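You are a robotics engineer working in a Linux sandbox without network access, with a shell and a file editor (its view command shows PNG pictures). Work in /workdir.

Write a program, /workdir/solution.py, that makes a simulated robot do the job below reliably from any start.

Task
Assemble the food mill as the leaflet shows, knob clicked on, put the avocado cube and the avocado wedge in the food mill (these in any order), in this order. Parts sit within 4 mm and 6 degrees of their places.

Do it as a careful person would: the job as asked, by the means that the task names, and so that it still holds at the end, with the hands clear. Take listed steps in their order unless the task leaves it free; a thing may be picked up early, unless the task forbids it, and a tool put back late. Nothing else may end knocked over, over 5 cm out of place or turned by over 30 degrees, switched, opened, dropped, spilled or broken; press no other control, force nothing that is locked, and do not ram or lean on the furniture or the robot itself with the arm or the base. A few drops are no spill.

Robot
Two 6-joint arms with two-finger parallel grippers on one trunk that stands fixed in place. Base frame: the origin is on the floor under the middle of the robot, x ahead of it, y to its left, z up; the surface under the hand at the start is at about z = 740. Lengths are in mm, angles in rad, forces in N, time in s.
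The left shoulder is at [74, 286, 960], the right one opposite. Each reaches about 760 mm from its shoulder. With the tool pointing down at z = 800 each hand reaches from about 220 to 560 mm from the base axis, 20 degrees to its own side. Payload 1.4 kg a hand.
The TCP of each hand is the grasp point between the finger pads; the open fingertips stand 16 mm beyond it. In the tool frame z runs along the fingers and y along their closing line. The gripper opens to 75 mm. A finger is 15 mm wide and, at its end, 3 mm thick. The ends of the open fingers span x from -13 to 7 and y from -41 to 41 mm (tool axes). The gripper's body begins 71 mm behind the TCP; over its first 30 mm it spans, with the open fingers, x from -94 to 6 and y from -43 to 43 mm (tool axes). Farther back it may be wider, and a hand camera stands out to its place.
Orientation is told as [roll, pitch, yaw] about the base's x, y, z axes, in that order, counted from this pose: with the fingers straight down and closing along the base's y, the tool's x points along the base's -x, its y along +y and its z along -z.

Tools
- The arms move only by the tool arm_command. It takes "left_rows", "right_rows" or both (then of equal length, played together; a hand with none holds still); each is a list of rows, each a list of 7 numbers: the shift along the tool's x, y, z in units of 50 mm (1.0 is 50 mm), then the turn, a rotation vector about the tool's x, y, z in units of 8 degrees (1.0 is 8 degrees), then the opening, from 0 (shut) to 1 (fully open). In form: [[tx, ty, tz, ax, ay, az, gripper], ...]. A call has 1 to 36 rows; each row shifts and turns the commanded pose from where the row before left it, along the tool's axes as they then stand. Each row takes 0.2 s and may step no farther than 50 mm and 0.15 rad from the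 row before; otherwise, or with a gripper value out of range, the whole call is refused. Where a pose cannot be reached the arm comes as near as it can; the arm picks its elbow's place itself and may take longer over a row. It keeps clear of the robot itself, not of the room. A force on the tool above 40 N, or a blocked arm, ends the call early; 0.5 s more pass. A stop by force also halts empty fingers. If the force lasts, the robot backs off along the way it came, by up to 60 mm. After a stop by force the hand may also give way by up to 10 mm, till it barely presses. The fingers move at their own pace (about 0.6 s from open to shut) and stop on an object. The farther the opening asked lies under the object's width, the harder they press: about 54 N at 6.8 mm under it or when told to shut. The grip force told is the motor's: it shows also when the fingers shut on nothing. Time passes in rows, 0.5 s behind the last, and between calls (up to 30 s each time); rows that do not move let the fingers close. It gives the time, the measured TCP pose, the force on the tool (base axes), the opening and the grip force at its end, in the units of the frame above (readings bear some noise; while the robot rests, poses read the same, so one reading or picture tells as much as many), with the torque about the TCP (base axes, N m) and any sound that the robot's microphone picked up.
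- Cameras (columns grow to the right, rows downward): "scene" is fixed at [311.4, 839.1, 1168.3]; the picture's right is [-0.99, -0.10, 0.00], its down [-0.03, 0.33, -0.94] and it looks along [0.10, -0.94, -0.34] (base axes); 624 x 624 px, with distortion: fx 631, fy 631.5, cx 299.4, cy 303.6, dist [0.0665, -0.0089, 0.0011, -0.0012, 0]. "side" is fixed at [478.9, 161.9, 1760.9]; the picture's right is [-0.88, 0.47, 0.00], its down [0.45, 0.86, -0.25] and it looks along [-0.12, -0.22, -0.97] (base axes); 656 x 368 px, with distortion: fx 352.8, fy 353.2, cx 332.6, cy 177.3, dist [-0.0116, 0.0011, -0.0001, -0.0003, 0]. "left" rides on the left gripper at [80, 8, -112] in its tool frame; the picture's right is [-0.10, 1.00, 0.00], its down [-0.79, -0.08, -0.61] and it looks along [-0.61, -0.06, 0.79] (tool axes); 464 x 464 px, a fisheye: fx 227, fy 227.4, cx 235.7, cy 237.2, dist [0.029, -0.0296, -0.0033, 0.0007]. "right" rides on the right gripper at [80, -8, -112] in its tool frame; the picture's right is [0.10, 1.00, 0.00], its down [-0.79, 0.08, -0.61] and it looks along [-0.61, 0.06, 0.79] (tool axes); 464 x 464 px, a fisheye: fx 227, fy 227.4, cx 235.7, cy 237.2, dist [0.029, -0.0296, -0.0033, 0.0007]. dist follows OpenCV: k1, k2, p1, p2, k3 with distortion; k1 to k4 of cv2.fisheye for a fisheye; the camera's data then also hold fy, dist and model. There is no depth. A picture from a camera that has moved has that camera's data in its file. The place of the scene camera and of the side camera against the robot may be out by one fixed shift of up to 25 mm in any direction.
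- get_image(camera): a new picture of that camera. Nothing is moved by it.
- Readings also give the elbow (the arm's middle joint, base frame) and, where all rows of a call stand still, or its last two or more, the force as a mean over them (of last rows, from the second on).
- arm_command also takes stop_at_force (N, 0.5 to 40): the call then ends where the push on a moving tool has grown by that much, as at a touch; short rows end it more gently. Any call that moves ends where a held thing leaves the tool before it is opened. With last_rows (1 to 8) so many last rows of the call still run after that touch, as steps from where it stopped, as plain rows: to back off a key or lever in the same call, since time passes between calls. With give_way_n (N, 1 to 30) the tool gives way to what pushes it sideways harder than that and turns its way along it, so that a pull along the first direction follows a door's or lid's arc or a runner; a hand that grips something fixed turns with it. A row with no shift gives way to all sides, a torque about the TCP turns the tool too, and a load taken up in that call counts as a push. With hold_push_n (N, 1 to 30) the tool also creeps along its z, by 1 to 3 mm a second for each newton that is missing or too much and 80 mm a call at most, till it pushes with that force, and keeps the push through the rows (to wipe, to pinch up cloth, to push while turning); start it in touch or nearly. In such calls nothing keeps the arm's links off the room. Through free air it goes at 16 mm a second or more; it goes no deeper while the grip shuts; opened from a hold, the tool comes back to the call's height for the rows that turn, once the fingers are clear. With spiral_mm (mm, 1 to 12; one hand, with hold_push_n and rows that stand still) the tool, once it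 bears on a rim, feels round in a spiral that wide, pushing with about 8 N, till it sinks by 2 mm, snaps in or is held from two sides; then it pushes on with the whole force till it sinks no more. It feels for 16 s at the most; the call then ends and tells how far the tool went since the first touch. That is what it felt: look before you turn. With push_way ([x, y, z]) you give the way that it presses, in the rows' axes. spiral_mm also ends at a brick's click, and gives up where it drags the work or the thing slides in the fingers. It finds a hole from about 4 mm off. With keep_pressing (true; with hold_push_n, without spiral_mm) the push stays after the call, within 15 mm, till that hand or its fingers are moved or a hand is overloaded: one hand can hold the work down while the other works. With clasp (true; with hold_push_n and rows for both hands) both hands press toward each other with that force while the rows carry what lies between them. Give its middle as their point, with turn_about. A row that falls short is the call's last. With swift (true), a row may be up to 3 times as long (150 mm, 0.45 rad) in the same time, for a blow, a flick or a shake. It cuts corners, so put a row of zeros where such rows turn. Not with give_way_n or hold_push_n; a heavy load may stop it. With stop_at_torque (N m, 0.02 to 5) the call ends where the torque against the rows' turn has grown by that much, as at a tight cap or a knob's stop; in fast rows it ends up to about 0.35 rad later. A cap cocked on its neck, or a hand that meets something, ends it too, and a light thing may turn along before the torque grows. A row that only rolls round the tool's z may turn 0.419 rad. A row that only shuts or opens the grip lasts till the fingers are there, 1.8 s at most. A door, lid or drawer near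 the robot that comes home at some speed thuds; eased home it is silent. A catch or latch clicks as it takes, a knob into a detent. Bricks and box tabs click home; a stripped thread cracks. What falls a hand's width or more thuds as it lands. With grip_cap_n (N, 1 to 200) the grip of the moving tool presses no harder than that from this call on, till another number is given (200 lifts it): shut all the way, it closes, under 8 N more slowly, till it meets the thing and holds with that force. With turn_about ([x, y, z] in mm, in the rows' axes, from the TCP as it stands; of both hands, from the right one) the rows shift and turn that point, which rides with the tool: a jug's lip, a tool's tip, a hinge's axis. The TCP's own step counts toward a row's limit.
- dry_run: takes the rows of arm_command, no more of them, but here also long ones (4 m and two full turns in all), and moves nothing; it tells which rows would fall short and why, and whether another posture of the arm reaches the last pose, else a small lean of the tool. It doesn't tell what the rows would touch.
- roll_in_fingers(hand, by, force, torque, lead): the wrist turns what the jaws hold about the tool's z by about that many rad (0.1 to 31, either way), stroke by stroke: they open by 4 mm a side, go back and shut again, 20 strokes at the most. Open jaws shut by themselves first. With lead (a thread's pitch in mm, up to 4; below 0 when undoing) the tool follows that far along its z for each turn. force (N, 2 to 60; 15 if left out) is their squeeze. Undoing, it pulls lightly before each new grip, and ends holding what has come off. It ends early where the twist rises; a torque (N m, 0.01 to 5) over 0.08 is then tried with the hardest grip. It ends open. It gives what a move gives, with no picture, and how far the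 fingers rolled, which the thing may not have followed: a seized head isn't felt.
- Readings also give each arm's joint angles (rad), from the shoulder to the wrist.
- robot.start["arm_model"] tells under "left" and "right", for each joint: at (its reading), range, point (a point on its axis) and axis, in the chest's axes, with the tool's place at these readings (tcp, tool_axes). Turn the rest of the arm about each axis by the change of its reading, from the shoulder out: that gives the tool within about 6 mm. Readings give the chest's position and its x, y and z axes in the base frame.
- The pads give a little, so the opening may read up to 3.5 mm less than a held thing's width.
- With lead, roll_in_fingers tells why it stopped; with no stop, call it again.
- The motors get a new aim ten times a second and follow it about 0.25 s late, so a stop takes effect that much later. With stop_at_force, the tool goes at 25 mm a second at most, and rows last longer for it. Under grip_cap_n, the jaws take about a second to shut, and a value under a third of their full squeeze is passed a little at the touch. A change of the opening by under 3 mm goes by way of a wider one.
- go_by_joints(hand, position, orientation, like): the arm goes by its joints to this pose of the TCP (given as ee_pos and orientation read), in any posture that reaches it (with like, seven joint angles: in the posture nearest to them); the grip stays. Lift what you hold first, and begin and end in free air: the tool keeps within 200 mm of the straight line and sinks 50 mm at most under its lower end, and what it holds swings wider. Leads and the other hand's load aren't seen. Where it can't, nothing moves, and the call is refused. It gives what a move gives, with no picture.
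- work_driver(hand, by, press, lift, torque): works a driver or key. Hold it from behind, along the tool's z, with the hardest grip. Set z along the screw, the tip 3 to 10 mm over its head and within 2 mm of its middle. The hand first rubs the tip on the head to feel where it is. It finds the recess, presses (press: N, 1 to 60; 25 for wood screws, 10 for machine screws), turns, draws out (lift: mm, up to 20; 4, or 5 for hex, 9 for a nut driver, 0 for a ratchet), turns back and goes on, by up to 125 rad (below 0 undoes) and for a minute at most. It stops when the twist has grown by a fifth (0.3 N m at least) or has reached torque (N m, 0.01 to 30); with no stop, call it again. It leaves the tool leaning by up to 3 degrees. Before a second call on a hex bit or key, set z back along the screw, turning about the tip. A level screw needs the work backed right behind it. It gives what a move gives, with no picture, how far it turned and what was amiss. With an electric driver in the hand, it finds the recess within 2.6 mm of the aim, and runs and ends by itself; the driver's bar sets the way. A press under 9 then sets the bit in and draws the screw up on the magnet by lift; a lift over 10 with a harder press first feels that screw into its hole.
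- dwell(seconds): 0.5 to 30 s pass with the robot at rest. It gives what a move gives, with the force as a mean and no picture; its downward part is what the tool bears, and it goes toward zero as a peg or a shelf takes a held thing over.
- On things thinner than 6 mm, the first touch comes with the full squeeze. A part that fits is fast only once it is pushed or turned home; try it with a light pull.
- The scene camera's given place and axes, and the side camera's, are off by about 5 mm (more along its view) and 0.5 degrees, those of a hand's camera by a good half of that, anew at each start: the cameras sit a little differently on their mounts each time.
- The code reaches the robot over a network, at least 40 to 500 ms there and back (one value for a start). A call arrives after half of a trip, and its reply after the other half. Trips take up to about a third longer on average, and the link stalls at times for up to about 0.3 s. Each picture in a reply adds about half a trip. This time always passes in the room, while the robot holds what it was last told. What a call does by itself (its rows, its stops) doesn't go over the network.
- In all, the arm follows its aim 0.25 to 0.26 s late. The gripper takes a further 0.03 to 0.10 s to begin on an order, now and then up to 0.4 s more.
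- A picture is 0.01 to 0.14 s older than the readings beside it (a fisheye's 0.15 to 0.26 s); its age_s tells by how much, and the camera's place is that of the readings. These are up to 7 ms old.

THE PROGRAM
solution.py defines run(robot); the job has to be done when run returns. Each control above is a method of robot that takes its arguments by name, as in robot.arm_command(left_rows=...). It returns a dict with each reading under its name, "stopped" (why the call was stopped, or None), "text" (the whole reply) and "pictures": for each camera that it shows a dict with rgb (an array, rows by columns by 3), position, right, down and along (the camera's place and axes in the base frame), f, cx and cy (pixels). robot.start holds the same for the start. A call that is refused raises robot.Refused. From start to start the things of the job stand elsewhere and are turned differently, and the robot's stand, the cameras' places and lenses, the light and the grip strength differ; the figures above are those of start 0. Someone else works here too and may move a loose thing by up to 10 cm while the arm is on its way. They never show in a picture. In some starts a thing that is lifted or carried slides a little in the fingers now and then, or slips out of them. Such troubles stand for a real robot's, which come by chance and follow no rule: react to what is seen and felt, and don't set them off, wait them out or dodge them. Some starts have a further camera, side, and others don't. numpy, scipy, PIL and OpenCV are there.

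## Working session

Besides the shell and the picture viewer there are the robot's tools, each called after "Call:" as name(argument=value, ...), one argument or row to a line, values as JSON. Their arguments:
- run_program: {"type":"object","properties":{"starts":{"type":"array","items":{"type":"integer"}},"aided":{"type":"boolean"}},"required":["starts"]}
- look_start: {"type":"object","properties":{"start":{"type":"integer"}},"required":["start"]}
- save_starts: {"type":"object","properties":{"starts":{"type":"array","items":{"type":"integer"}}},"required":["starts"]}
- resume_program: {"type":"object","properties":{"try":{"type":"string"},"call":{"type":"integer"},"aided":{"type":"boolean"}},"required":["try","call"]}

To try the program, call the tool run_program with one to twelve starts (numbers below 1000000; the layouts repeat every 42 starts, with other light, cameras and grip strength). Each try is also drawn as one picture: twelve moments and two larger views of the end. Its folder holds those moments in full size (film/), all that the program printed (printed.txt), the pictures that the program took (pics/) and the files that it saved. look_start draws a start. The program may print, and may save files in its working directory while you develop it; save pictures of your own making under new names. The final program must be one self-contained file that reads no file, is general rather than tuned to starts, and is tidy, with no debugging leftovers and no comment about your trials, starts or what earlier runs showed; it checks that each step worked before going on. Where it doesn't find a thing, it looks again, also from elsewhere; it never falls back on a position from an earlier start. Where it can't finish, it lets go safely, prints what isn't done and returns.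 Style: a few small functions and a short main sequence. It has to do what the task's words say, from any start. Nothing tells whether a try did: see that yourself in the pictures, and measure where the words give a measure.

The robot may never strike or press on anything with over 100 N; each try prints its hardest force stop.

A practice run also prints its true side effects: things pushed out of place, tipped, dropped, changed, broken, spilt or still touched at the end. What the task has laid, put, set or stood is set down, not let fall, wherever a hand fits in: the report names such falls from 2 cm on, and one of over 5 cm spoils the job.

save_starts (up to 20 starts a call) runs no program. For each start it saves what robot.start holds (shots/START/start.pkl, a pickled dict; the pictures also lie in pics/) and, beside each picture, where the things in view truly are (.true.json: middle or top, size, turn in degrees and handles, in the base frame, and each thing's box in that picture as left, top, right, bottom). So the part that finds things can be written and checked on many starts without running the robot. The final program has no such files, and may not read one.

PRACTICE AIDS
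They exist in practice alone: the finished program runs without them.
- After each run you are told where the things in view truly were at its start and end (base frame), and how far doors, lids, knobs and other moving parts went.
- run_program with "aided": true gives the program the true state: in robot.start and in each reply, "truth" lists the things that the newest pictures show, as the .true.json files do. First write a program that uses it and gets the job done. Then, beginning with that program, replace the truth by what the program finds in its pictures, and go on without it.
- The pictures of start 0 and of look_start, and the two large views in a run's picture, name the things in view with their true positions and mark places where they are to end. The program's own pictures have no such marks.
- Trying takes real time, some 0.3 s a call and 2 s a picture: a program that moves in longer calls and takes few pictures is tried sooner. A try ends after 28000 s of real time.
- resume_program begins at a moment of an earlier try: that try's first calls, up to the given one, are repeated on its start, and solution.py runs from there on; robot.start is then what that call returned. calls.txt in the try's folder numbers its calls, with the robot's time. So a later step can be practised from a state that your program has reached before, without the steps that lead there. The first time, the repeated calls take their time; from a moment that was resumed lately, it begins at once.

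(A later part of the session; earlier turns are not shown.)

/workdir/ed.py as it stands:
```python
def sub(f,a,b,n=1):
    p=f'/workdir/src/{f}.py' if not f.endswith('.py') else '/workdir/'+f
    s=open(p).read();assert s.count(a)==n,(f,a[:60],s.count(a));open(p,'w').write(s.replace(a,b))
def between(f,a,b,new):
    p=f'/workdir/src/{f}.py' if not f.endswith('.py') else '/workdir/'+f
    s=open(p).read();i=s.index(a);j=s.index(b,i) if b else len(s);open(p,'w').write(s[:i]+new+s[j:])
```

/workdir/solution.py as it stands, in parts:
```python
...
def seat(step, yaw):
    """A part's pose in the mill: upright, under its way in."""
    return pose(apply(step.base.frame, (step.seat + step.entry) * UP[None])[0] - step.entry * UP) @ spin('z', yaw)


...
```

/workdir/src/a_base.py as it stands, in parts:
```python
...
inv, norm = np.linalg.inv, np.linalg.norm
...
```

```bash
cd /workdir && ls && wc -l src/*.py && cat src/k_steps.py
```

```text
G.pkl
__pycache__
a.out
b.out
ba.py
build.py
cam.py
conv.py
dbg.py
dev.py
e1.py
e2.py
e3.py
e4.py
e5.py
ed.py
force.py
geo.py
lg.sh
lib.py
log.txt
ob.py
offl.py
p1.py
p2.py
p3.py
p4.py
p5.py
p6.py
p7.py
pics
pv.py
q1.py
q10.py
q11.py
q12.py
q13.py
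q14.py
q15.py
q16.py
q17.py
q2.py
q3.py
q4.py
q5.py
q6.py
q7.py
q8.py
q9.py
q9b.py
r1.py
rec.py
replay.py
res.sh
rr.py
runs
s.sh
sh.py
sheet.py
shots
sm.sh
solution.py
src
src_old1
src_old2
src_old3
src_old4
src_old5
src_old6
src_old7
src_old8
src_old9
start0
sv
t1.py
t10.py
t11.py
t12.py
t2.py
t20.out
t20.py
t20b.out
t21.py
t22.py
t23.py
t24.py
t25.py
t26.py
t27.py
t28.py
t28a.out
t28b.out
t29.py
t3.py
t30.py
t31.py
t32.py
t33.py
t34.py
t35.py
t36.py
t37.py
t38.py
t39.py
t4.py
t40.py
t41.out
t41.py
t42.py
t43.py
t44.py
t45.py
t46.py
t47.py
t48.py
t49.py
t5.py
t50.py
t51.py
t52.py
t53.py
t54.py
t55.py
t56.py
t57.py
t58.py
t59.py
t6.py
t60.py
t61.py
t62.py
t63.py
t64.py
t7.py
t8.py
t9.py
tab.py
u1.py
u10.py
u2.py
u3.py
u4.pk
u4.py
u5.py
u6.pk
u6.py
u7.py
u8.py
u9.py
v
x1.py
x2.py
x3.py
x4.py
x5.py
  218 src/a_base.py
  149 src/b_edges.py
   54 src/c_hand.py
  147 src/d_map.py
   73 src/e_things.py
  168 src/f_search.py
   55 src/g_room.py
  180 src/h_arm.py
  210 src/i_plan.py
  171 src/j_look.py
  279 src/k_steps.py
 1704 total
# ---------------------------------------------------------------- handling

def squared(grip):
    """A skew grip as it is once the closing fingers have turned the piece."""
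    skew = wrap(4 * azimuth(grip[:3, 1])) / 4
    return spin('z', -skew) @ grip


def home_in(thing, arm, views):
    """Look at a thing on the way down to it, and add the view to these. If it is hidden, go by its neighbours."""
    view = arm.look()
    if not views:
        anchor([view])
    if in_sight(thing, view):
        if not views:
            thing.frame = best_move([thing], [view], shifts(thing.centre - view.eye, 15)) @ thing.frame
        views.append(view)
        if observe({thing: LEVEL if level(thing.frame) else TILTED}, views, -1)[thing] < 0.3 - 0.08 * len(views):
            raise Trouble(f'the {thing.name} is not where it was')
        view.play = 0.6
    elif not views:
        view.play = 2
        observe({part: 0 * FIRM for part in sorted(BIG_PARTS, key=lambda part: norm(part.centre - thing.centre))}, [view])


def pick(step, arm, grip):
    thing, views = step.thing, []
    arm.opening = step.opening
    if not arm.approach(thing.frame @ grip, step.clear + 45):
        return
    step.doubt[int(arm.side > 0)] += gap(grip, step.poses)[1] < 25
    for heights in ([step.clear + 20, step.clear], [8, 0], []):
        home_in(thing, arm, views)
        for height in heights:
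            arm.shift(lifted(thing.frame @ grip, height))
    arm.set_fingers(0, step.force)
    if not step.widths[0] < arm.width < step.widths[1]:
        let_go(arm, step, step.opening)
        raise Trouble(f'the fingers missed the {thing.name}')
    hold = nudge(six(inv(arm.tool) @ thing.frame @ grip) * [1, 0, 1, 0, 1, 0]) @ inv(grip if step.base else squared(grip))
    if thing is KNOB:
        before = KNOB.frame
        orient_knob(views)
        hold = hold @ inv(before) @ KNOB.frame
    arm.load, arm.hold = thing, hold
    rest = thing.frame
    for _ in range(3):
        arm.shift(lifted(arm.tool, 10))
    if thing in (HOPPER, DISC) and has_slid(arm):
        put_down(arm, step, rest, rest)


def has_slid(arm):
    """Whether the held thing has slid too far in the fingers to be carried on."""
    view, before = arm.look(), arm.hold
    arm.hold = inv(arm.tool) @ best_move([arm.load], [view], slides(arm), 0.005) @ arm.load.frame
    return norm(apply(arm.hold @ inv(before), np.array([PAD])) - PAD) > 7.5


def let_go(arm, step, opening):
    arm.load = None
    arm.set_fingers(opening)
    top = lifted(arm.tool, step.clear + 15)
    arm.shift(lifted(arm.tool, 12))
    arm.shift(top)


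def bring_to(arm, goal, height):
    """Move the held thing to a height over its goal; gives how far above that it stays."""
    return arm.shift(lifted(goal, height) @ inv(arm.hold))


def put_down(arm, step, goal, settled):
    for height in (25, 12, 5, 1, -3, -6, -9):
        if bring_to(arm, goal, height) > 2.5 and height < 5:
            break
    let_go(arm, step, arm.width + SPARE)
    step.thing.frame = settled
    arm.park()


def set_aside(arm, step, goal, settled):
    if arm.approach(goal @ inv(arm.hold), 40):
        put_down(arm, step, goal, settled)


def post_watcher(arm, spot, tools):
    """Bring the other hand's camera to where it sees this one's work from the side, if there is such a place."""
    other = arm.other
    for view in viewpoints(other, spot, tools):
        aims = other.route(view)
        room = arm_gap(other.side, forward(other.side, inverse(other.side, aims) + other.offset), tools)
        if room.min() > 15 and other.can_follow(aims):
            return other.send(aims)


def slides(arm):
    """The moves by which a held thing may have slid without leaving the pads. A small outline shows only large turns."""
    reach, step = (18, 100 / arm.load.size) if arm.load in BIG_PARTS else (9, 15)
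    x, z, turn = grid(*[np.arange(-reach, reach + 1, 1.5)] * 2, step * np.arange(-8, 9)).T
    moves = about(PAD, pose(np.c_[x, 0 * x, z]) @ spin('y', np.radians(turn)))
    if arm.load in (SPRING, KNOB):
        skin = apply(arm.hold, arm.load.skin)
        x, _, z = apply(moves, skin[np.abs(skin[:, 1]) > np.abs(skin[:, 1]).max() - 0.4]).T
        moves = moves[((x < 5) & (z < 13) & (z - x < 18)).any(0)]
    return arm.tool @ moves @ inv(arm.tool)


def register(step, arm, views, wide):
    thing, mill = step.thing, mill_parts()
    before = mill[-1].centre
    if wide:
        anchor(views)
        move = best_move(mill, views, shifts(UP, 9))
        for part in mill:
            part.frame = move @ part.frame
        thing.frame = best_move([thing], views, slides(arm), 0.01) @ thing.frame
    spread = HELD * (1 if wide else 0.4) * [1, 1, 1, 1, min(1, (thing.size / 60) ** 1.5), 1]
    shares = observe({thing: spread, **{part: FIRM * wide for part in mill}}, views)
    if wide and shares[mill[:2][-1]] < 0.22:
        raise Trouble('the mill is not where it was')
    step.goal = seat(step, azimuth(step.goal[:3, 0])) if step.base else pose(mill[-1].centre - before) @ step.goal
    return np.array([shares[thing], shares[mill[:2][-1]]])


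def watch(step, arm, wide=False):
    """Bring what is known of the held thing, the mill and both hands' places up to date, searching widely or not.
    Gives how well the thing and the mill show."""
    return register(step, arm, [arm.look(2 if wide else 1), arm.other.look(1.5 if wide else 0.3)], wide)


def align(arm, step):
    """Come down until the held thing is just over its way in."""
    shown, posed = watch(step, arm, True), hooked if step.thing is HOPPER else np.asarray
    for attempt in range(4):
        for heights in ([25, 14], [8, 4]):
            for height in heights:
                bring_to(arm, posed(step.goal), step.entry + height)
            if (watch(step, arm) < shown - 0.15).any():  # something has slid
                shown = watch(step, arm, True)
        if norm((step.thing.frame - posed(step.goal))[:2, 3]) < step.tolerance * (1 + attempt / 3):
            return
        bring_to(arm, posed(step.goal), step.entry + 40)
    raise Trouble(f'the {step.thing.name} does not come over its place')


def hook_in(arm, goal):
    """Dip the hopper's far side into the basin, slide it up to the wall there, which centres it, and lower the handle."""
    for tilt, back, height in [(15, 6, 6), (15, 6, 0), (12, 0, -1), (7, -2, -1), (2, -2.5, -1), (0, -2.5, -3)]:
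        bring_to(arm, hooked(goal, tilt, back), height)


def lower(arm, step):
    """Come down until the held thing is at its goal or bears on something; gives its height over the goal."""
    if step.thing is HOPPER:
        hook_in(arm, step.goal)
    else:
        for height in np.linspace(step.entry + 4, -2, int(step.entry / 12) + 4)[1:]:
            if bring_to(arm, step.goal, height) > 5:
                break
    watch(step, arm)
    return (step.thing.frame - step.goal)[2, 3]


def click(arm):
    """Press on the knob, harder and harder, until it snaps."""
    start = arm.aim
    with contextlib.suppress(Trouble):
        for _ in range(4):
            if 'snap' not in arm.heard:
                arm.push(np.outer([0.5, 1, 1, 1], -4 * UP))
    arm.send(slide(arm.aim, start, np.linspace(0.2, 1, 5)))


def seat_part(arm, step):
    arm.heard = ''
    for _ in range(3):
        align(arm, step)
        height = lower(arm, step)
        if step.thing is KNOB and height < 8:
            click(arm)
        if 'snap' in arm.heard if step.thing is KNOB else height < (4 if step.base else 20):
            return
        bring_to(arm, step.goal, step.entry + 40)
    if step.thing is KNOB:  # its hole may be at the other end
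        arm.hold = arm.hold @ KNOB_FLIP
    raise Trouble(f'the {step.thing.name} does not go home')


def sits(step, views):
    """Whether a part shows in its seat."""
    share = observe({step.thing: TILTED / 2, **{part: 0 * FIRM for part in mill_parts()}}, views)[step.thing]
    if step.thing is HOPPER:  # the basin may have given way to it
        BASIN.frame = pose([*HOPPER.frame[:2, 3], BASIN.frame[2, 3]])
    return bool(share > 0.12 and np.abs(step.thing.frame - seat(step, 0))[:3, 3].max() < 4.5 and norm(step.thing.frame[2, :2]) * step.thing.size < 5)


def insert(arm, step, goal):
    tools = lifted(goal @ inv(arm.hold), np.linspace(0, step.entry + 40, 4))
    if not arm.approach(tools[0], step.entry + 40):
        return
    post_watcher(arm, goal[:3, 3] + step.entry * UP, tools)
    step.goal = goal
    seat_part(arm, step)
    step.done = step.thing is KNOB
    let_go(arm, step, arm.width + SPARE)
    if step.base and not step.done:
        step.done = sits(step, [arm.look(2), arm.other.look(0.3)])
    arm.other.park()
    arm.park()
    if not step.base:
        nearer = arm if arm.side * goal[1, 3] < 0 else arm.other
        nearer.travel(overhead(nearer, step.thing.centre))
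        step.done = shows_in_hopper(step.thing, [nearer.look()])
        nearer.park()
    if not step.done:
        raise Trouble(f'the {step.thing.name} is not in its place')


def advance(arms, step):
    """Pick a thing up, or bring it as far as it can go in its present grip."""
    holder = next((arm for arm in arms if arm.load), None)
    if holder:
        goals = choose_goal(arms, holder, step)
        (insert if len(goals) == 1 else set_aside)(holder, step, *goals)
    else:
        step.thing.misses.append(step.thing.frame)
        pick(step, *choose_grip(arms, step))
        step.thing.misses.pop()


def make_room(arms):
    """Before the mill grows, move the things that it would shut in."""
    for step in [step for step in STEPS[1:] if not STEPS[0].done for _ in range(6)]:
        loads = [arm.load for arm in arms if arm.load]
        if step.thing in loads or not loads and shut_in(arms, step):
            advance(arms, step)


def do(arms, step):
    """Bring a thing to its place, putting it down and gripping it anew on the way if need be."""
    for _ in range(12):
        if step.done:
            return
        advance(arms, step)
    raise Trouble(f'the {step.thing.name} does not come into a good grip')


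def clear_away(arms):
    for arm in sorted(arms, key=lambda arm: arm.side * arm.tool[1, 3]):
        arm.restart()


def give_up(arms):
    """Put down what is still held, and take the hands away."""
    clear_away(arms)
    for arm in arms * 4:
        for step in [step for step in STEPS if step.thing is arm.load]:
            rests = resting_poses(step.thing)
            set_aside(arm, step, *rests[hold_costs([arm], step, inv(arm.hold)[None], rests[:, 0], 60).argmin()])


def run(robot):
    arms = [Arm(robot, 'left'), Arm(robot, 'right')]
    arms[0].other, arms[1].other = arms[1], arms[0]
    mishaps = Trouble, robot.Refused, ValueError, IndexError, cv2.error
    for shift in SURVEY_SHIFTS:
        try:
            clear_away(arms)
            locate(survey(arms, shift), any(arm.load for arm in arms))
            make_room(arms)
            for step in STEPS:
                do(arms, step)
            return print('The mill is assembled and both pieces of avocado are in it.')
        except mishaps as trouble:
            print(f'Trouble: {trouble}.')
    print('Not done:', ', '.join(step.thing.name for step in STEPS if not step.done))
    with contextlib.suppress(*mishaps):
        give_up(arms)
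```

```bash
cd /workdir && cp -r src src_old10 && python3 - <<'E'
from ed import *
sub('k_steps',"""    return bool(share > 0.12 and np.abs(step.thing.frame - seat(step, 0))[:3, 3].max() < 4.5 and norm(step.thing.frame[2, :2]) * step.thing.size < 5)
""","""    x, y, z = (step.thing.frame - seat(step, 0))[:3, 3]
    return bool(share > 0.12 and max(abs(x), abs(y), z, -z / 1.6) < 4.5 and norm(step.thing.frame[2, :2]) * step.thing.size < 5)
""")
E
cat build.py; cat dbg.py; python3 build.py; wc solution.py; cat src/a_base.py src/b_edges.py src/c_hand.py
```

```text
import glob,sys
s='\n\n'.join(open(f).read().rstrip()+'\n' for f in sorted(glob.glob('/workdir/src/*.py')))
if len(sys.argv)==1: s=''.join(l for l in s.splitlines(True) if not l.rstrip().endswith('# dev'))
for f in sys.argv[1:]: s+='\n\n'+open(f).read()
open('/workdir/solution.py','w').write(s);print(len(s.splitlines()),'lines')
# development harness: recording, overlays, state for resuming
import glob, pickle, time, traceback, os, json, functools
np.set_printoptions(precision=1, suppress=True, linewidth=200)
ORDER = [BASIN, HOPPER, DISH, BOARD, DISC, PADDLE, WEDGE, CUBE, KNOB, SPRING]
NAMES = dict(zip([t.name for t in ORDER], ['yellow pudding basin', 'mill hopper', 'blue tasting dish', 'oak peg board', 'sieve disc', 'crank paddle', 'avocado wedge', 'avocado cube', 'lock knob', 'coil spring']))
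LOG = open('log.txt', 'w', buffering=1)
_print = print
def note(*a): _print(f'[{D.n} {D.t:.0f}s]', *a, file=LOG)
class D: cur = None; n = 0; t = 0; truth = {}; k = 0; arms = []
class Recorder:
    def __init__(s, robot): s.robot, s.start, s.Refused = robot, robot.start, robot.Refused; s.f = open('rec.pk', 'wb')
    def __getattr__(s, name):
        if name.startswith('__'): raise AttributeError(name)
        def call(**k):
            r = getattr(s.robot, name)(**k); D.n += 1; D.t = r.get('t', D.t)
            for t in r.get('truth') or []:
                o = D.truth.get(t['name']); D.truth[t['name']] = t
                if o and not any(NAMES[a.load.name] == t['name'] for a in D.arms if a.load) and t['name'] != 'food mill' and norm(np.subtract(t['centre'], o['centre'])) > 5 and (t['name'] != D.cur or norm(np.subtract(t['centre'], o['centre'])) > 25):
                    note('MOVED', t['name'], np.subtract(t['centre'], o['centre']))
                if any(NAMES[a.load.name] == t['name'] for a in D.arms if a.load): t['held'] = 1
            if r.get('stopped'): note('STOPPED', r['stopped'])
            for l in r.get('text', '').split('\n') if name == 'arm_command' else []:
                if l.split(':')[0].replace('right_', '').replace('left_', '') not in ('t', 'ee_pos', 'orientation', 'wrist_force', 'torque', 'width', 'finger_force', 'joint angles', 'elbow', 'chest position', 'chest axes', 'mean force', 'truth', '', 'stops so far') and 'joints allow' not in l: note('TEXT', l[:300])
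            if name == 'dry_run' and 'short' in r['text']: note('DRY', r['text'][:120])
            pickle.dump((D.n, name, k, {a: b for a, b in r.items() if a != 'pictures'}), s.f); s.f.flush()
            return r
        return call
def tr(th):
    t = D.truth.get(NAMES[th.name]); b = D.truth.get(NAMES['basin'])
    return f"T{np.array(t['centre'])} y{t['yaw']:.0f} t{t['tilt']}" if t else ''
def tiltof(F): return np.degrees(np.arccos(np.clip(F[2, 2], -1, 1)))
def draw(view, items, size=400, pad=14, text='', focus=None):
    Dp = depth_picture(view, np.vstack([apply(f, s.skin) for s, f in items]))
    P = [apply(f, s.outline(view, f, 2.0)[:, :3]) for s, f in items]
    A = view.project(apply(items[0][1], items[0][0].skin[::5]))
    P = [view.project(p[visible(view, p, Dp)]) for p in P]
    c = (A.min(0) + A.max(0)) / 2; r = min(232, max(45, (A.max(0) - A.min(0)).max() / 2 + pad)); k = size / 2 / r
    M = np.array([[k, 0, size / 2 - k * c[0]], [0, k, size / 2 - k * c[1]]])
    im = cv2.warpAffine(view.rgb, M, (size, size), flags=cv2.INTER_CUBIC)
    for p, col in zip(P, [(0, 255, 0), (0, 80, 255), (255, 0, 255), (0, 255, 255), (255, 255, 0), (255, 0, 0), (255, 255, 255)] * 3):
        for u in p @ M[:, :2].T + M[:, 2]: cv2.circle(im, (int(u[0] * 4), int(u[1] * 4)), 3, col, -1, cv2.LINE_AA, 2)
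    cv2.putText(im, text, (3, 14), 0, 0.5, (0, 255, 255), 1)
    return im
_fit = fit
def fit(shapes, views, place, *a, **k):
    out = _fit(shapes, views, place, *a, **k); D.last = (shapes, views, place, out); return out
def packview(v): return {**{k: x for k, x in v.__dict__.items() if k in ('width', 'play', 'q', 'error', 'frame', 'eye', 'tool', 'focal', 'centre', 'lens')}, 'arm': v.arm.name, 'rgb': cv2.imencode('.png', v.rgb)[1], 'clear': cv2.imencode('.png', v.clear)[1]}
def state():
    return dict(n=D.n, done=[s.done for s in STEPS], frames=[t.frame for t in ORDER], clutter=CLUTTER.skin.astype(np.float32), brink=getattr(CLUTTER, 'brink', np.zeros((1, 3)))[::3].astype(np.float32), arms=[{k: (v.name if k == 'load' and v else v) for k, v in a.__dict__.items() if k not in ('robot', 'other', 'reply', 'sight')} | {'sight': packview(a.sight) if hasattr(a, 'sight') else None} for a in D.arms])
def unpack(d, arms):
    v = View.__new__(View); v.__dict__.update(d); v.arm = arms[d['arm'] == 'right']; v.rgb = cv2.imdecode(d['rgb'], -1); v.clear = cv2.imdecode(d['clear'], -1); return v
def restore(S, arms):
    for t, f in zip(ORDER, S['frames']): t.frame = f
    for s, d in zip(STEPS, S.get('done', [])): s.done = d
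    if 'clutter' in S: CLUTTER.skin = S['clutter']
    CLUTTER.brink = S.get('brink', np.zeros((1, 3)))
    for a, d in zip(arms, S['arms']):
        a.__dict__.update(d); a.load = next((t for t in THINGS if t.name == d['load']), None); a.sight = d.get('sight') and unpack(d['sight'], arms)
_observe = observe
def observe(spreads, views, *a, **k):
    before = {t: t.frame for t in spreads}; D.k += 1; tb = [v.tool[:3, 3] for v in views]
    pickle.dump((dict(state(), clutter=np.zeros((1, 3)), brink=np.zeros((1, 3))), {t.name: s for t, s in spreads.items()}, [packview(v) for v in views], dict(D.truth)), open(f'o{D.k:03d}.pk', 'wb'))
    out = _observe(spreads, views, *a, **k); shapes, vs, place, (x, hits, counts) = D.last
    cv2.imwrite(f'o{D.k:03d}.jpg', np.hstack([draw(v, [(s, s.frame) for i, s in enumerate(shapes)], text=f'{D.k} {v.arm.name}') for j, v in list(enumerate(vs))[-2:]])[..., ::-1])
    th = shapes[0]; rel = th.frame[:3, 3] - (DISC.frame[:3, 3] if DISC in shapes[1:] else shapes[-1].frame[:3, 3])
    note(f'o{D.k}', th.name, 'moved', th.centre - apply(before[th], th.middle[None])[0], 'drift', *[v.tool[:3, 3] - t for v, t in zip(views, tb) if v.play], f'tilt{tiltof(th.frame):.1f}', f'rel{rel}' if len(shapes) > 1 else f'z{th.frame[2, 3]:.1f}', ' '.join(f'{s.name[:3]}' + '/'.join(f'{h / (c + 1e-9):.2f}({c:.0f})' for h, c in zip(hits[i], counts[i])) for i, s in enumerate(shapes[:1] + shapes[1:]) if i == 0 or i == len(shapes) - 1), tr(th))
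    return out
def traced(f, show):
    @functools.wraps(f)
    def g(*a, **k):
        out = f(*a, **k); m = show(out, *a, **k)
        if m: note(m)
        return out
    return g
def force(a): return np.array(a.reply.get(a.name + '_mean force', a.reply[a.name + '_wrist_force']))
#(Arm.settle, lambda o, a, t, *x, **k: f'  settle {a.tool[:3, 3] - t[:3, 3]} {gap(a.tool, t)[1]:.1f}deg F{force(a)}')
Arm.shift = traced(Arm.shift, lambda o, a, t, *x, **k: f'    shift {a.tool[:3, 3] - t[:3, 3]} z{a.tool[2, 3]:.1f} lag{forward(a.side, a.q)[:3, 3] - a.aim[:3, 3]} F{force(a)} w{a.width}')
Arm.travel = traced(Arm.travel, lambda o, a, t, *x, **k: f'  travel {a.name} {t[:3, 3]} off {a.tool[:3, 3] - t[:3, 3]} {gap(a.tool, t)[1]:.1f}deg' if norm(a.tool[:3, 3] - t[:3, 3]) > 9 or a.load else '')
Arm.set_fingers = traced(Arm.set_fingers, lambda o, a, *x, **k: f"  fingers {a.width} {a.reply[a.name + '_finger_force']}N")
def desc(side, tool): return f"h{np.degrees(azimuth(-tool[:3, 0])):.0f} p{np.degrees(np.arctan2(-tool[2, 0], -tool[2, 2])):.0f} q{inverse(side, tool)}"
choose_grip = traced(choose_grip, lambda o, arms, st: f'GRIP {st.thing.name} {o[0].name} {desc(o[0].side, st.thing.frame @ o[1])} {plan.cost:.1f}')
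choose_goal = traced(choose_goal, lambda o, arms, a, st: f'GOAL {"mill" if len(o) == 1 else "rest"} {o[0][:3, 3]} {desc(a.side, o[0] @ inv(a.hold))} {plan.cost:.1f}')
sits = traced(sits, lambda o, st, v: f'SITS {o} {(st.thing.frame - seat(st, 0))[:3, 3]}')
shows_in_hopper = traced(shows_in_hopper, lambda o, *x: f'GREEN {o} {x[0].frame is not None and x[0].centre} {tr(x[0])}')
lower = traced(lower, lambda o, *x: f'LOWER {o:.1f}')
find = traced(find, lambda o, t, *x: f'  find {t.name} {find.share:.2f} ' + ('NONE ' if o is None else f'{apply(o, t.middle[None])[0]} t{tiltof(o):.0f} ') + tr(t))
orient_knob = traced(orient_knob, lambda o, v: f'  knob tilt {tiltof(KNOB.frame):.0f} {1e5 * hole_contrast(KNOB.frame, v):.2f} {1e5 * hole_contrast(KNOB.frame @ KNOB_FLIP, v):.2f}')
def print(*a):
    import sys; e = sys.exc_info()[1]
    note('PRINT', *a); _print(*a)
    if e is not None and not isinstance(e, Trouble): note(traceback.format_exc())
best_move = traced(best_move, lambda o, th, *x: f'  best_move {th[0].name} {apply(o, th[0].centre[None])[0] - th[0].centre} {norm(six(o)[3:]):.0f}deg')
_init = Arm.__init__
def init(a, *x): _init(a, *x); D.arms.append(a)
Arm.__init__ = init
_do = do
def do(arms, step):
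    if not step.done: pickle.dump(state(), open(f'state{D.n}.pk', 'wb')); note('==== DO', step.thing.name); D.cur = NAMES[step.thing.name]
    return _do(arms, step)
_sih = shows_in_hopper
def shows_in_hopper(thing, views):
    pickle.dump((state(), [packview(v) for v in views], dict(D.truth)), open(f'green{D.n}.pk', 'wb')); return _sih(thing, views)
_locate = locate
def locate(volume, *a):
    pickle.dump((state(), [packview(v) for v in volume.views], dict(D.truth)), open(f'survey{D.n}.pk', 'wb')); return _locate(volume, *a)
_run = run
SURVEY_SHIFTS = SURVEY_SHIFTS[:7]
Arm.approach = traced(Arm.approach, lambda o, a, t, h: f'  approach {o} {a.name} {t[:3, 3]} off {a.tool[:3, 3] - lifted(t, h)[:3, 3]} trunk {trunk_gap(t):.0f}')
post_watcher = traced(post_watcher, lambda o, a, spot, tools: f'WATCHER {a.other.tool[:3, 3]} q{a.other.q} room {arm_gap(-a.side, a.other.tool[None], tools)[0]:.0f}')
def run(robot):
    robot = Recorder(robot)
    try: (resumed if 'resumed' in globals() else _run)(robot)
    except Exception: note(traceback.format_exc()); print(traceback.format_exc()[-300:])
    pickle.dump(state(), open(f'state{D.n}.pk', 'wb'))
def revive(robot, path):
    arms = [Arm.__new__(Arm), Arm.__new__(Arm)]; S = pickle.load(open('/workdir/runs/' + path, 'rb')); restore(S, arms); D.n = S['n']; D.arms = arms
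    for a, o in zip(arms, arms[::-1]): a.robot, a.other = robot, o
    r = robot.dwell(seconds=0.5)
    for f in sorted(glob.glob(os.path.dirname('/workdir/runs/' + path) + '/survey*.pk'), key=lambda f: int(f.split('survey')[1][:-3]))[:1]:
        ATLAS.views = [unpack(v, arms) for v in pickle.load(open(f, 'rb'))[1]]
        for v in ATLAS.views: add_features(v); add_grain(v)
    for a in arms: a.read(r)
    return arms
has_slid = traced(has_slid, lambda o, a: f'SLID {o}')
1723 lines
 1723 11341 88944 solution.py
"""Assembles the food mill (hopper, disc, paddle, spring, knob) on its basin and puts both pieces of avocado in it.

The hand cameras first survey the counter; what their pictures share tells how far the joints are from their readings.
Each thing is found by its colours and placed by fitting its shape to the pictures' edges. One hand carries it while the
other hand's camera watches from the side. Each step is checked, and after any trouble the counter is surveyed anew.
The main sequence is run(), at the end of the file. Lengths are in mm.
"""
import contextlib
import functools

import cv2
import numpy as np
from scipy import ndimage
from scipy.optimize import least_squares
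from scipy.spatial import cKDTree
from scipy.spatial.transform import Rotation

TABLE = 740.0
PLATFORM_EDGE = np.array([164.0, 0.0, 860.0])
UP = np.array([0.0, 0.0, 1.0])


class Trouble(Exception):
    """A step that did not work out."""


# ---------------------------------------------------------------- poses (4 x 4 matrices, mm)

def pose(at=(0, 0, 0), turn=np.eye(3)):
    at = np.asarray(at, float)
    out = np.zeros(np.broadcast_shapes(at.shape[:-1], turn.shape[:-2]) + (4, 4))
    out[..., :3, :3], out[..., :3, 3], out[..., 3, 3] = turn, at, 1
    return out


def spin(axis, angle):
    """Turn about the axis 'x', 'y' or 'z'."""
    i, j = {'x': (1, 2), 'y': (2, 0), 'z': (0, 1)}[axis]
    out = np.tile(np.eye(4), np.shape(angle) + (1, 1))
    out[..., i, i] = out[..., j, j] = np.cos(angle)
    out[..., j, i], out[..., i, j] = np.sin(angle), -np.sin(angle)
    return out


def nudge(six):
    """Pose from a shift in mm and a rotation vector in degrees."""
    six = np.asarray(six, float)
    turn = Rotation.from_rotvec(six[..., 3:].reshape(-1, 3), degrees=True).as_matrix()
    return pose(six[..., :3], turn.reshape(six.shape[:-1] + (3, 3)))


def six(frame):
    """Shift in mm and rotation vector in degrees of a pose."""
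    turn = Rotation.from_matrix(frame[..., :3, :3].reshape(-1, 3, 3)).as_rotvec(degrees=True)
    return np.concatenate([frame[..., :3, 3], turn.reshape(frame.shape[:-2] + (3,))], -1)


def about(point, frame):
    """The same move, made about another point."""
    return pose(point) @ frame @ pose(-np.asarray(point))


def lifted(frame, height):
    return pose(np.multiply.outer(height, UP)) @ frame


def apply(frame, points):
    return points @ np.swapaxes(frame[..., :3, :3], -1, -2) + frame[..., None, :3, 3]


def unit(vector):
    return vector / (norm(vector, axis=-1, keepdims=True) + 1e-12)


def wrap(angle):
    return (angle + np.pi) % (2 * np.pi) - np.pi


def azimuth(vector):
    return np.arctan2(vector[..., 1], vector[..., 0])


def pointing(at, heading, pitch=0.0):
    """Tool pose: fingers down, then tipped by pitch toward heading; the camera trails behind."""
    return pose(at) @ spin('z', heading) @ spin('y', np.pi - np.asarray(pitch))


def grid(*axes):
    return np.stack(np.meshgrid(*axes, indexing='ij'), -1).reshape(-1, len(axes))


def rising(value, low, high):
    return np.clip((value - low) / (high - low), 0, 1)


inv, norm = np.linalg.inv, np.linalg.norm

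# ---------------------------------------------------------------- arm kinematics

UPPER_ARM, FOREARM, FOREARM_BEND, WRIST = 264.0, 252.24, 0.2402, 74.0
HAND = np.array([44.0, 0.0, 166.3])


def links(side, q):
    """Frames at shoulder, elbow, forearm's end, wrist and TCP. side is 1 (right) or -1 (left)."""
    q = np.moveaxis(q, -1, 0)
    shoulder = pose([60, -300 * side, 960]) @ spin('z', side * q[0]) @ pose([20, 0, 0])
    elbow = shoulder @ spin('y', q[1]) @ pose(UPPER_ARM * UP)
    end = elbow @ spin('y', q[2] - FOREARM_BEND) @ pose(FOREARM * UP)
    wrist = end @ spin('y', q[3] + FOREARM_BEND) @ pose(WRIST * UP)
    tcp = wrist @ spin('x', side * (q[4] - np.pi / 2)) @ spin('z', side * q[5]) @ pose(HAND)
    return shoulder, elbow, end, wrist, tcp


def forward(side, q):
    return links(side, q)[-1]


def inverse(side, tcp):
    """Joint angles for a TCP pose, elbow up; nan where it is out of reach."""
    wrist = tcp[..., :3, 3] - tcp[..., :3, :3] @ HAND - [60, -300 * side, 960]
    swing = azimuth(wrist)
    local = spin('z', -swing) @ tcp
    slope = np.arctan2(local[..., 0, 2], local[..., 2, 2]) % (2 * np.pi)
    lean = -np.arcsin(np.clip(local[..., 1, 2], -1, 1))
    roll = np.arctan2(local[..., 1, 0], local[..., 1, 1])
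    out = np.hypot(wrist[..., 0], wrist[..., 1]) - 20 - WRIST * np.sin(slope)
< truncated lines 259-295 >
...   side = np.hypot(local[..., 0], local[..., 1]) + 1e-9
        angle = np.minimum(np.arctan2(side, local[..., 2]), 1.3)
        return local[..., :2] * (angle * np.polyval(self.lens, angle ** 2) / side)[..., None] * self.focal + self.centre

    def lab(self, pixels):
        rgb = sample(self.rgb, pixels).astype(np.float32) / 255
        return cv2.cvtColor(rgb.reshape(1, -1, 3), cv2.COLOR_RGB2Lab).reshape(rgb.shape)

    def rays(self, pixels):
        """Directions of these pixels in the camera's axes."""
        flat = (pixels - self.centre) / self.focal
        angle = radius = norm(flat, axis=-1, keepdims=True)
        for _ in range(8):
            angle = np.minimum(radius / np.polyval(self.lens, angle ** 2), 1.3)
        return np.concatenate([unit(flat) * np.sin(angle), np.cos(angle)], -1)


def sample(image, pixels, blend=cv2.INTER_LINEAR):
    """Values of a picture at any array of pixel places; 0 outside."""
    flat = pixels.reshape(-1, 2).astype(np.float32)
    table = np.pad(flat, ((0, 512 - len(flat) % 512), (0, 0))).reshape(-1, 512, 2)
    values = cv2.remap(image, table, None, blend)
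    return values.reshape(table.size // 2, -1)[:len(flat)].reshape(pixels.shape[:-1] + image.shape[2:])


def tones(view):
    """Redness, yellowness and lightness of each pixel, as logarithms."""
    red, green, blue = np.log(cv2.GaussianBlur(view.rgb.astype(np.float32), (0, 0), 0.6) + 6).transpose(2, 0, 1)
    return np.dstack([red - green, green - blue, (red + green + blue) / 3])


def wood_tone(views):
    """The counter's tones in one camera's pictures; all colours are judged against them."""
    seen = np.vstack([tones(view)[::4, ::4].reshape(-1, 3) for view in views])
    return np.median(seen[(np.abs(seen - [0.27, 0.4, 5.2]) < [0.13, 0.2, 0.5]).all(1)], 0)


WOOD, RED, GREEN, YELLOW, BLUE, GREY, BLACK, EDGE = range(8)


def colours(view):
    """How surely each pixel has each colour, or lies on an edge."""
    tone = (tones(view) - view.arm.wood).astype(np.float32)
    red, yellow, light = tone.transpose(2, 0, 1)
    red = np.where(view.rgb[..., 0] > 251, np.maximum(red, 0), red)
    black = rising(light, -0.55, -0.85) * rising(red, 0.25, 0.1)
    grey = rising(red + yellow, -0.1, -0.3) * rising(red + yellow, -1.0, -0.8)
    slope = norm(np.dstack([cv2.Sobel(tone, -1, 1, 0), cv2.Sobel(tone, -1, 0, 1)]), axis=2)
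    return np.dstack([
        rising(np.abs(red), 0.2, 0.12) * rising(yellow, -0.2, -0.1) * rising(yellow, 0.32, 0.2) * rising(light, -0.7, -0.5),
        rising(red, 0.3, 0.5) * rising(yellow, 0.05, -0.1) * rising(yellow, -0.6, -0.5),
        rising(red, -0.08, -0.16) * rising(yellow - red, 0.2, 0.32) * rising(yellow, -0.08, 0.04),
        rising(yellow, 0.15, 0.3) * rising(np.abs(red + 0.05), 0.25, 0.18) * rising(light, -0.8, -0.6),
        rising(red + yellow, -0.85, -1.05),
        grey * (1 - black), np.maximum(black, grey), rising(slope, 0.08, 0.5)])
# ---------------------------------------------------------------- shapes, and fitting them to pictures

LIGHTER, LESS_RED, LESS_GREEN, ANY_EDGE = np.array([[1.0, 0, 0], [0, -1, 0], [0, 0.6, -0.8], [0, 0, 0]])


def along(line, step):
    """Evenly spaced points on a line given by its corners."""
    line = np.asarray(line, float)
    run = np.r_[0, np.cumsum(norm(np.diff(line, axis=0), axis=1))]
    marks = np.union1d(np.linspace(0, run[-1], int(run[-1] / step) + 2), run if len(line) < 12 else [])
    return np.stack([np.interp(marks, run, column) for column in line.T], -1)


def ring(radius, z, count=64):
    angle = np.linspace(0, 2 * np.pi, count + 1)
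    return np.stack([radius * np.cos(angle), radius * np.sin(angle), z + 0 * angle], -1)


def lathe(*profile, step=2.0):
    """Points on a turned body, from (radius, z) pairs."""
    return np.vstack([ring(r, z, max(int(6.3 * r / step), int(48 / step))) for r, z in along(profile, step)])


def rounded(length, width, corner, z):
    """Outline of a rectangle with round corners."""
    circle = ring(corner, z, 32)[:-1]
    line = circle + np.repeat([[1, 1, 0], [-1, 1, 0], [-1, -1, 0], [1, -1, 0]], 8, 0) * (np.array([length, width, 0]) / 2 - corner)
    return np.vstack([line, line[:1]])


def block(low, high, corner=0.0, step=2.0):
    """Points on a box with round edges."""
    points = grid(*[np.linspace(a, b, int((b - a) / step) + 2) for a, b in zip(low, high)])
    points = points[(np.isclose(points, low) | np.isclose(points, high)).any(1)]
    core = np.clip(points, np.add(low, corner), np.subtract(high, corner))
    return core + corner * unit(points - core)


class Shape:
    """Pieces (surface points, colour, edge) and lines (corners, edge). A convex piece has an edge:
    the colour step (Lab) across its outline."""

    def __init__(self, pieces, lines=()):
        self.pieces, self.lines = pieces, list(lines)
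        self.skin = np.vstack([points for points, _, _ in pieces])
        self.middle = (self.skin.min(0) + self.skin.max(0)) / 2
        self.size = norm(self.skin - self.middle, axis=1).max()

    def outline(self, view, frame, spacing=1.5):
        """Points on the edges that a view could show, their directions, and their colour steps."""
        lines, eye = list(self.lines), apply(inv(frame), view.eye[None])[0]
        for points, _, edge in self.pieces:
            if edge is not None:
                local = (points - eye) @ np.linalg.svd((points[::7].mean(0) - eye)[None])[2].T
                corners = cv2.convexHull((1000 * local[:, 1:] / local[:, :1]).astype(np.float32), returnPoints=False)[:, 0]
                line = points[np.r_[corners, corners[0]]]
                pixels = view.project(apply(frame, line)).astype(np.float32)
                lines.append((line if cv2.contourArea(pixels, True) > 0 else line[::-1], edge))
        found = []
        for line, edge in lines:
            run = np.r_[0, np.cumsum(norm(np.diff(view.project(apply(frame, line)), axis=0), axis=1))]
            marks = np.arange(spacing / 2, run[-1], spacing)
            before, after = (np.stack([np.interp(marks + d, run, column) for column in line.T], -1) for d in (-0.3, 0.3))
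            found.append(np.hstack([(before + after) / 2, unit(after - before), np.tile(edge, (len(marks), 1))]))
        return np.vstack(found)


def depth_picture(view, points):
    """For each pixel, how far it is to the nearest of these surface points."""
    depth = np.full(view.clear.shape, 1e4, np.float32)
    pixels = np.round(view.project(points)).astype(int)
    inside = ((pixels >= 0) & (pixels < depth.shape[::-1])).all(1)
    np.minimum.at(depth, (pixels[inside, 1], pixels[inside, 0]), norm(points[inside] - view.eye, axis=1).astype(np.float32))
    layers = (depth, 5), (np.where(depth < 100, depth, np.float32(1e4)), 13)  # near points leave wider gaps
    return np.minimum(*(cv2.dilate(cv2.erode(layer, np.ones((n, n))), np.ones((n + 2, n + 2))) for layer, n in layers))


def past_trunk(eyes, points):
    """Whether these lines of sight pass in front of the edge of the trunk's platform."""
    eyes, points = eyes - PLATFORM_EDGE, points - PLATFORM_EDGE
    return (eyes[..., 0] - 4) * np.maximum(-points[..., 2], 0) + (points[..., 0] - 4) * np.maximum(eyes[..., 2], 0) >= 0


def visible(view, points, depth):
    pixels = view.project(points)
    in_front = sample(depth, pixels, cv2.INTER_NEAREST) > norm(points - view.eye, axis=-1) - 5
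    return (sample(view.clear, pixels) > 0) & in_front & past_trunk(view.eye, points)


def edge_profiles(view, frame, outline, offsets):
    """Pixels and normals of an outline, and the edge strength at these offsets along the normals."""
    points, directions, edges = np.hsplit(outline, 3)
    pixels = view.project(apply(frame, points))
    way = unit(view.project(apply(frame, points + 0.1 * directions)) - pixels)
    normals = np.stack([way[..., 1], -way[..., 0]], -1)
    places = pixels[..., None, :] + offsets[:, None] * normals[..., None, :]
    change = view.lab(places + 0.8 * normals[..., None, :]) - view.lab(places - 0.8 * normals[..., None, :])
    signed = np.maximum(np.sum(change * edges[:, None], -1), 0)
    return pixels, normals, np.where(edges.any(1)[:, None], signed, norm(change * [0.7, 1, 1], axis=-1))


def nearest_edges(view, frame, outline, reach):
    """The edge in the picture that goes with each point of an outline, its normal, and a weight."""
    offsets = np.arange(-reach - 0.5, reach + 0.75, 0.5)
    pixels, normals, strength = edge_profiles(view, frame, outline, offsets)
    strength = ndimage.gaussian_filter(strength, (0.7, 0.7))
    left, middle, right = strength[:, :-2], strength[:, 1:-1], strength[:, 2:]
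    merit = middle / (middle + 8) * np.exp(-0.5 * (offsets[1:-1] / reach) ** 2) * ((middle >= left) & (middle >= right))
    best = np.arange(len(pixels)), merit.argmax(1)
    bend = np.maximum(2 * middle[best] - left[best] - right[best], 1e-3)
    offset = offsets[1:-1][best[1]] + np.clip(0.25 * (right[best] - left[best]) / bend, -0.25, 0.25)
    weight = (merit[best] > 0) * middle[best] ** 2 / (middle[best] ** 2 + 9)
    return pixels + offset[:, None] * normals, normals, weight


def fit(shapes, views, place, spread, reaches=(4, 3, 2, 1.5), others=None):
    """Move shapes onto the edges in the views. place(x, i, j) is the pose of shape i in view j for the
    numbers x, which start at 0 and are trusted within spread; others are points that may hide edges in each view.
    Gives x, and for each shape and view how many outline points lie on edges and how many there are."""
    spread = np.asarray(spread, float) + 1e-4
    x, steps = np.zeros(len(spread)), np.vstack([np.zeros(len(spread)), 0.01 * np.eye(len(spread))])
    for reach in reaches:
        found = []
        for j, view in enumerate(views):
            frames = [place(x + steps, i, j) for i in range(len(shapes))]
            depth = depth_picture(view, np.vstack((others or [])[j:j + 1] + [apply(f[0], s.skin) for s, f in zip(shapes, frames)]))
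            for i, (shape, frame) in enumerate(zip(shapes, frames)):
                outline = shape.outline(view, frame[0])
                outline = outline[visible(view, apply(frame[0], outline[:, :3]), depth)]
                if len(outline):
                    edges, normals, weight = nearest_edges(view, frame[0], outline, reach)
                    misses = np.sum((view.project(apply(frame, outline[:, :3])) - edges) * normals, -1)
                    found.append(np.vstack([0 * weight + i * len(views) + j, weight, misses[0], 100 * (misses[1:] - misses[0])]))
        found = np.hstack(found + [np.zeros((3 + len(x), 0))])
        (slot, weight, miss), swell = found[:3], np.zeros(len(shapes) * len(views))  # a whole outline may show a little too wide
        slope, doubt = np.vstack([found[3:], slot == np.arange(len(swell))[:, None]]), np.r_[spread, swell + 0.8] ** -2.0
        change = 0 * doubt
        for width in (reach, reach / 2, reach / 3, reach / 4):
            trust = weight / (1 + ((miss + change @ slope) / width) ** 2) ** 2
            change = -np.linalg.solve(slope * trust @ slope.T + np.diag(doubt), slope @ (trust * miss) + np.r_[x, swell] * doubt)
        x = x + change[:len(x)]
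    hits = weight * np.exp(-((miss + change @ slope) / 0.6) ** 2)
    return x, *(np.bincount(slot.astype(int), each, len(swell)).reshape(len(shapes), -1) for each in (hits, None))


def edge_score(view, frames, outline, reach=1.0):
    """How well an outline lies on edges at each of these poses."""
    strength = edge_profiles(view, frames, outline, np.array([-reach, 0, reach]))[2].max(-1)
    return np.mean(strength / (strength + 8), -1)
# ---------------------------------------------------------------- the hand's shape, in the tool frame

FINGER = np.array([  # z, x of the back, thickness; the front is at x = 7
    [15, -6, 2.5], [8, -12.5, 3.5], [0, -20, 5], [-10, -28, 6.6], [-16, -33, 8.6], [-26, -43, 12.9],
    [-34, -53, 16.2], [-42, -66, 19.5], [-50, -85, 22], [-54, -94, 23], [-70, -94, 24]])
FINGER_EDGE = np.array([  # the open finger's outline as the hand's own camera sees it
    [7, 57.0, -42], [7, 53.7, -34], [7, 49.95, -25], [7, 46.1, -16], [7, 44.15, -10], [7, 42.45, 0], [7, 41.0, 8],
    [7, 39.8, 14.4], [7, 37.5, 14.4], [-4.3, 37.5, 14.4], [-6.4, 37.5, 12], [-13.8, 37.5, 4], [-19.7, 37.5, -4],
    [-25.9, 37.5, -14], [-33.7, 37.5, -26]])
OPEN_FINGERS = Shape([(FINGER_EDGE, BLACK, None)], [(FINGER_EDGE[::-1], LIGHTER), (FINGER_EDGE * [1, -1, 1], LIGHTER)])


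def hand_solids(width):
    """Convex pieces: slices of both fingers, then the slide, the body and the wrist."""
    cuts = [grid([back, 7], [width / 2, width / 2 + thick], [z]) for z, back, thick in FINGER]
    slices = [np.vstack(pair) * [1, side, 1] for pair in zip(cuts, cuts[1:]) for side in (1, -1)]
    return slices + [grid([-92, 7], [-width / 2 - 24, width / 2 + 24], [-72, -62]), grid([-94, 6], [-45, 45], [-100, -70]),
                     np.vstack([ring(31, -95, 16), ring(31, -200, 16)]) - [HAND[0], 0, 0]]


def finger_skins(width, step):
    z = np.arange(15, -66, -step)
    back, thick = (np.interp(-z, -FINGER[:, 0], FINGER[:, k]) for k in (1, 2))
    finger = np.vstack([grid(np.linspace(b, 7, int(2 + (7 - b) / step / 2)), [width / 2, width / 2 + t], [h]) for h, b, t in zip(z, back, thick)])
    return np.vstack([finger, finger * [1, -1, 1]])


def hand_skin(width):
    """Points on the fingers, and with some room to spare on the body, the wrist and the camera."""
    side = max(47, width / 2 + 26)
    return np.vstack([finger_skins(width, 4), block([-96, -side, -100], [9, side, -62], 4, 11),
                      lathe((36, -112), (36, -200), step=15) - [HAND[0], 0, 0], along([[0, 0, -112], [60, 0, -112]], 8),
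                      block([60, -27, -132], [100, 27, -92], 20, 9)])


def mask_hands(view, *hands):
    """Mark the black corners of a view, and these hands (pose, opening), as not usable."""
    hidden = np.ones(view.clear.shape, np.uint8)
    cv2.circle(hidden, tuple(view.centre.astype(int)), 240, 0, -1)
    for tool, width in hands:
        for solid in hand_solids(width):
            hull = cv2.convexHull(view.project(apply(tool, solid)).astype(np.float32))
            cv2.fillConvexPoly(hidden, np.round(hull).astype(np.int32), 1)
    view.clear = 1 - cv2.dilate(hidden, np.ones((4, 4)), borderValue=1, borderType=cv2.BORDER_CONSTANT)


def find_mount(views):
    """The camera's true pose on the hand, from where the open fingers show in these views."""
    stated, first = views[0].arm.stated, views[0]
    tries = stated @ nudge(grid(*[np.arange(-7.5, 8, 1.5)] * 2, np.arange(-12, 13, 1.5), [0], [0], [0]))
    outline = OPEN_FINGERS.outline(first, first.tool, 6)
    rough = tries[edge_score(first, first.frame @ inv(tries), outline).argmax()]
    x = fit([OPEN_FINGERS], views, lambda x, i, j: views[j].frame @ inv(rough @ nudge(x)), [3, 3, 3, 0.1, 0.1, 0.1])[0]
    return rough @ nudge(x)
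```

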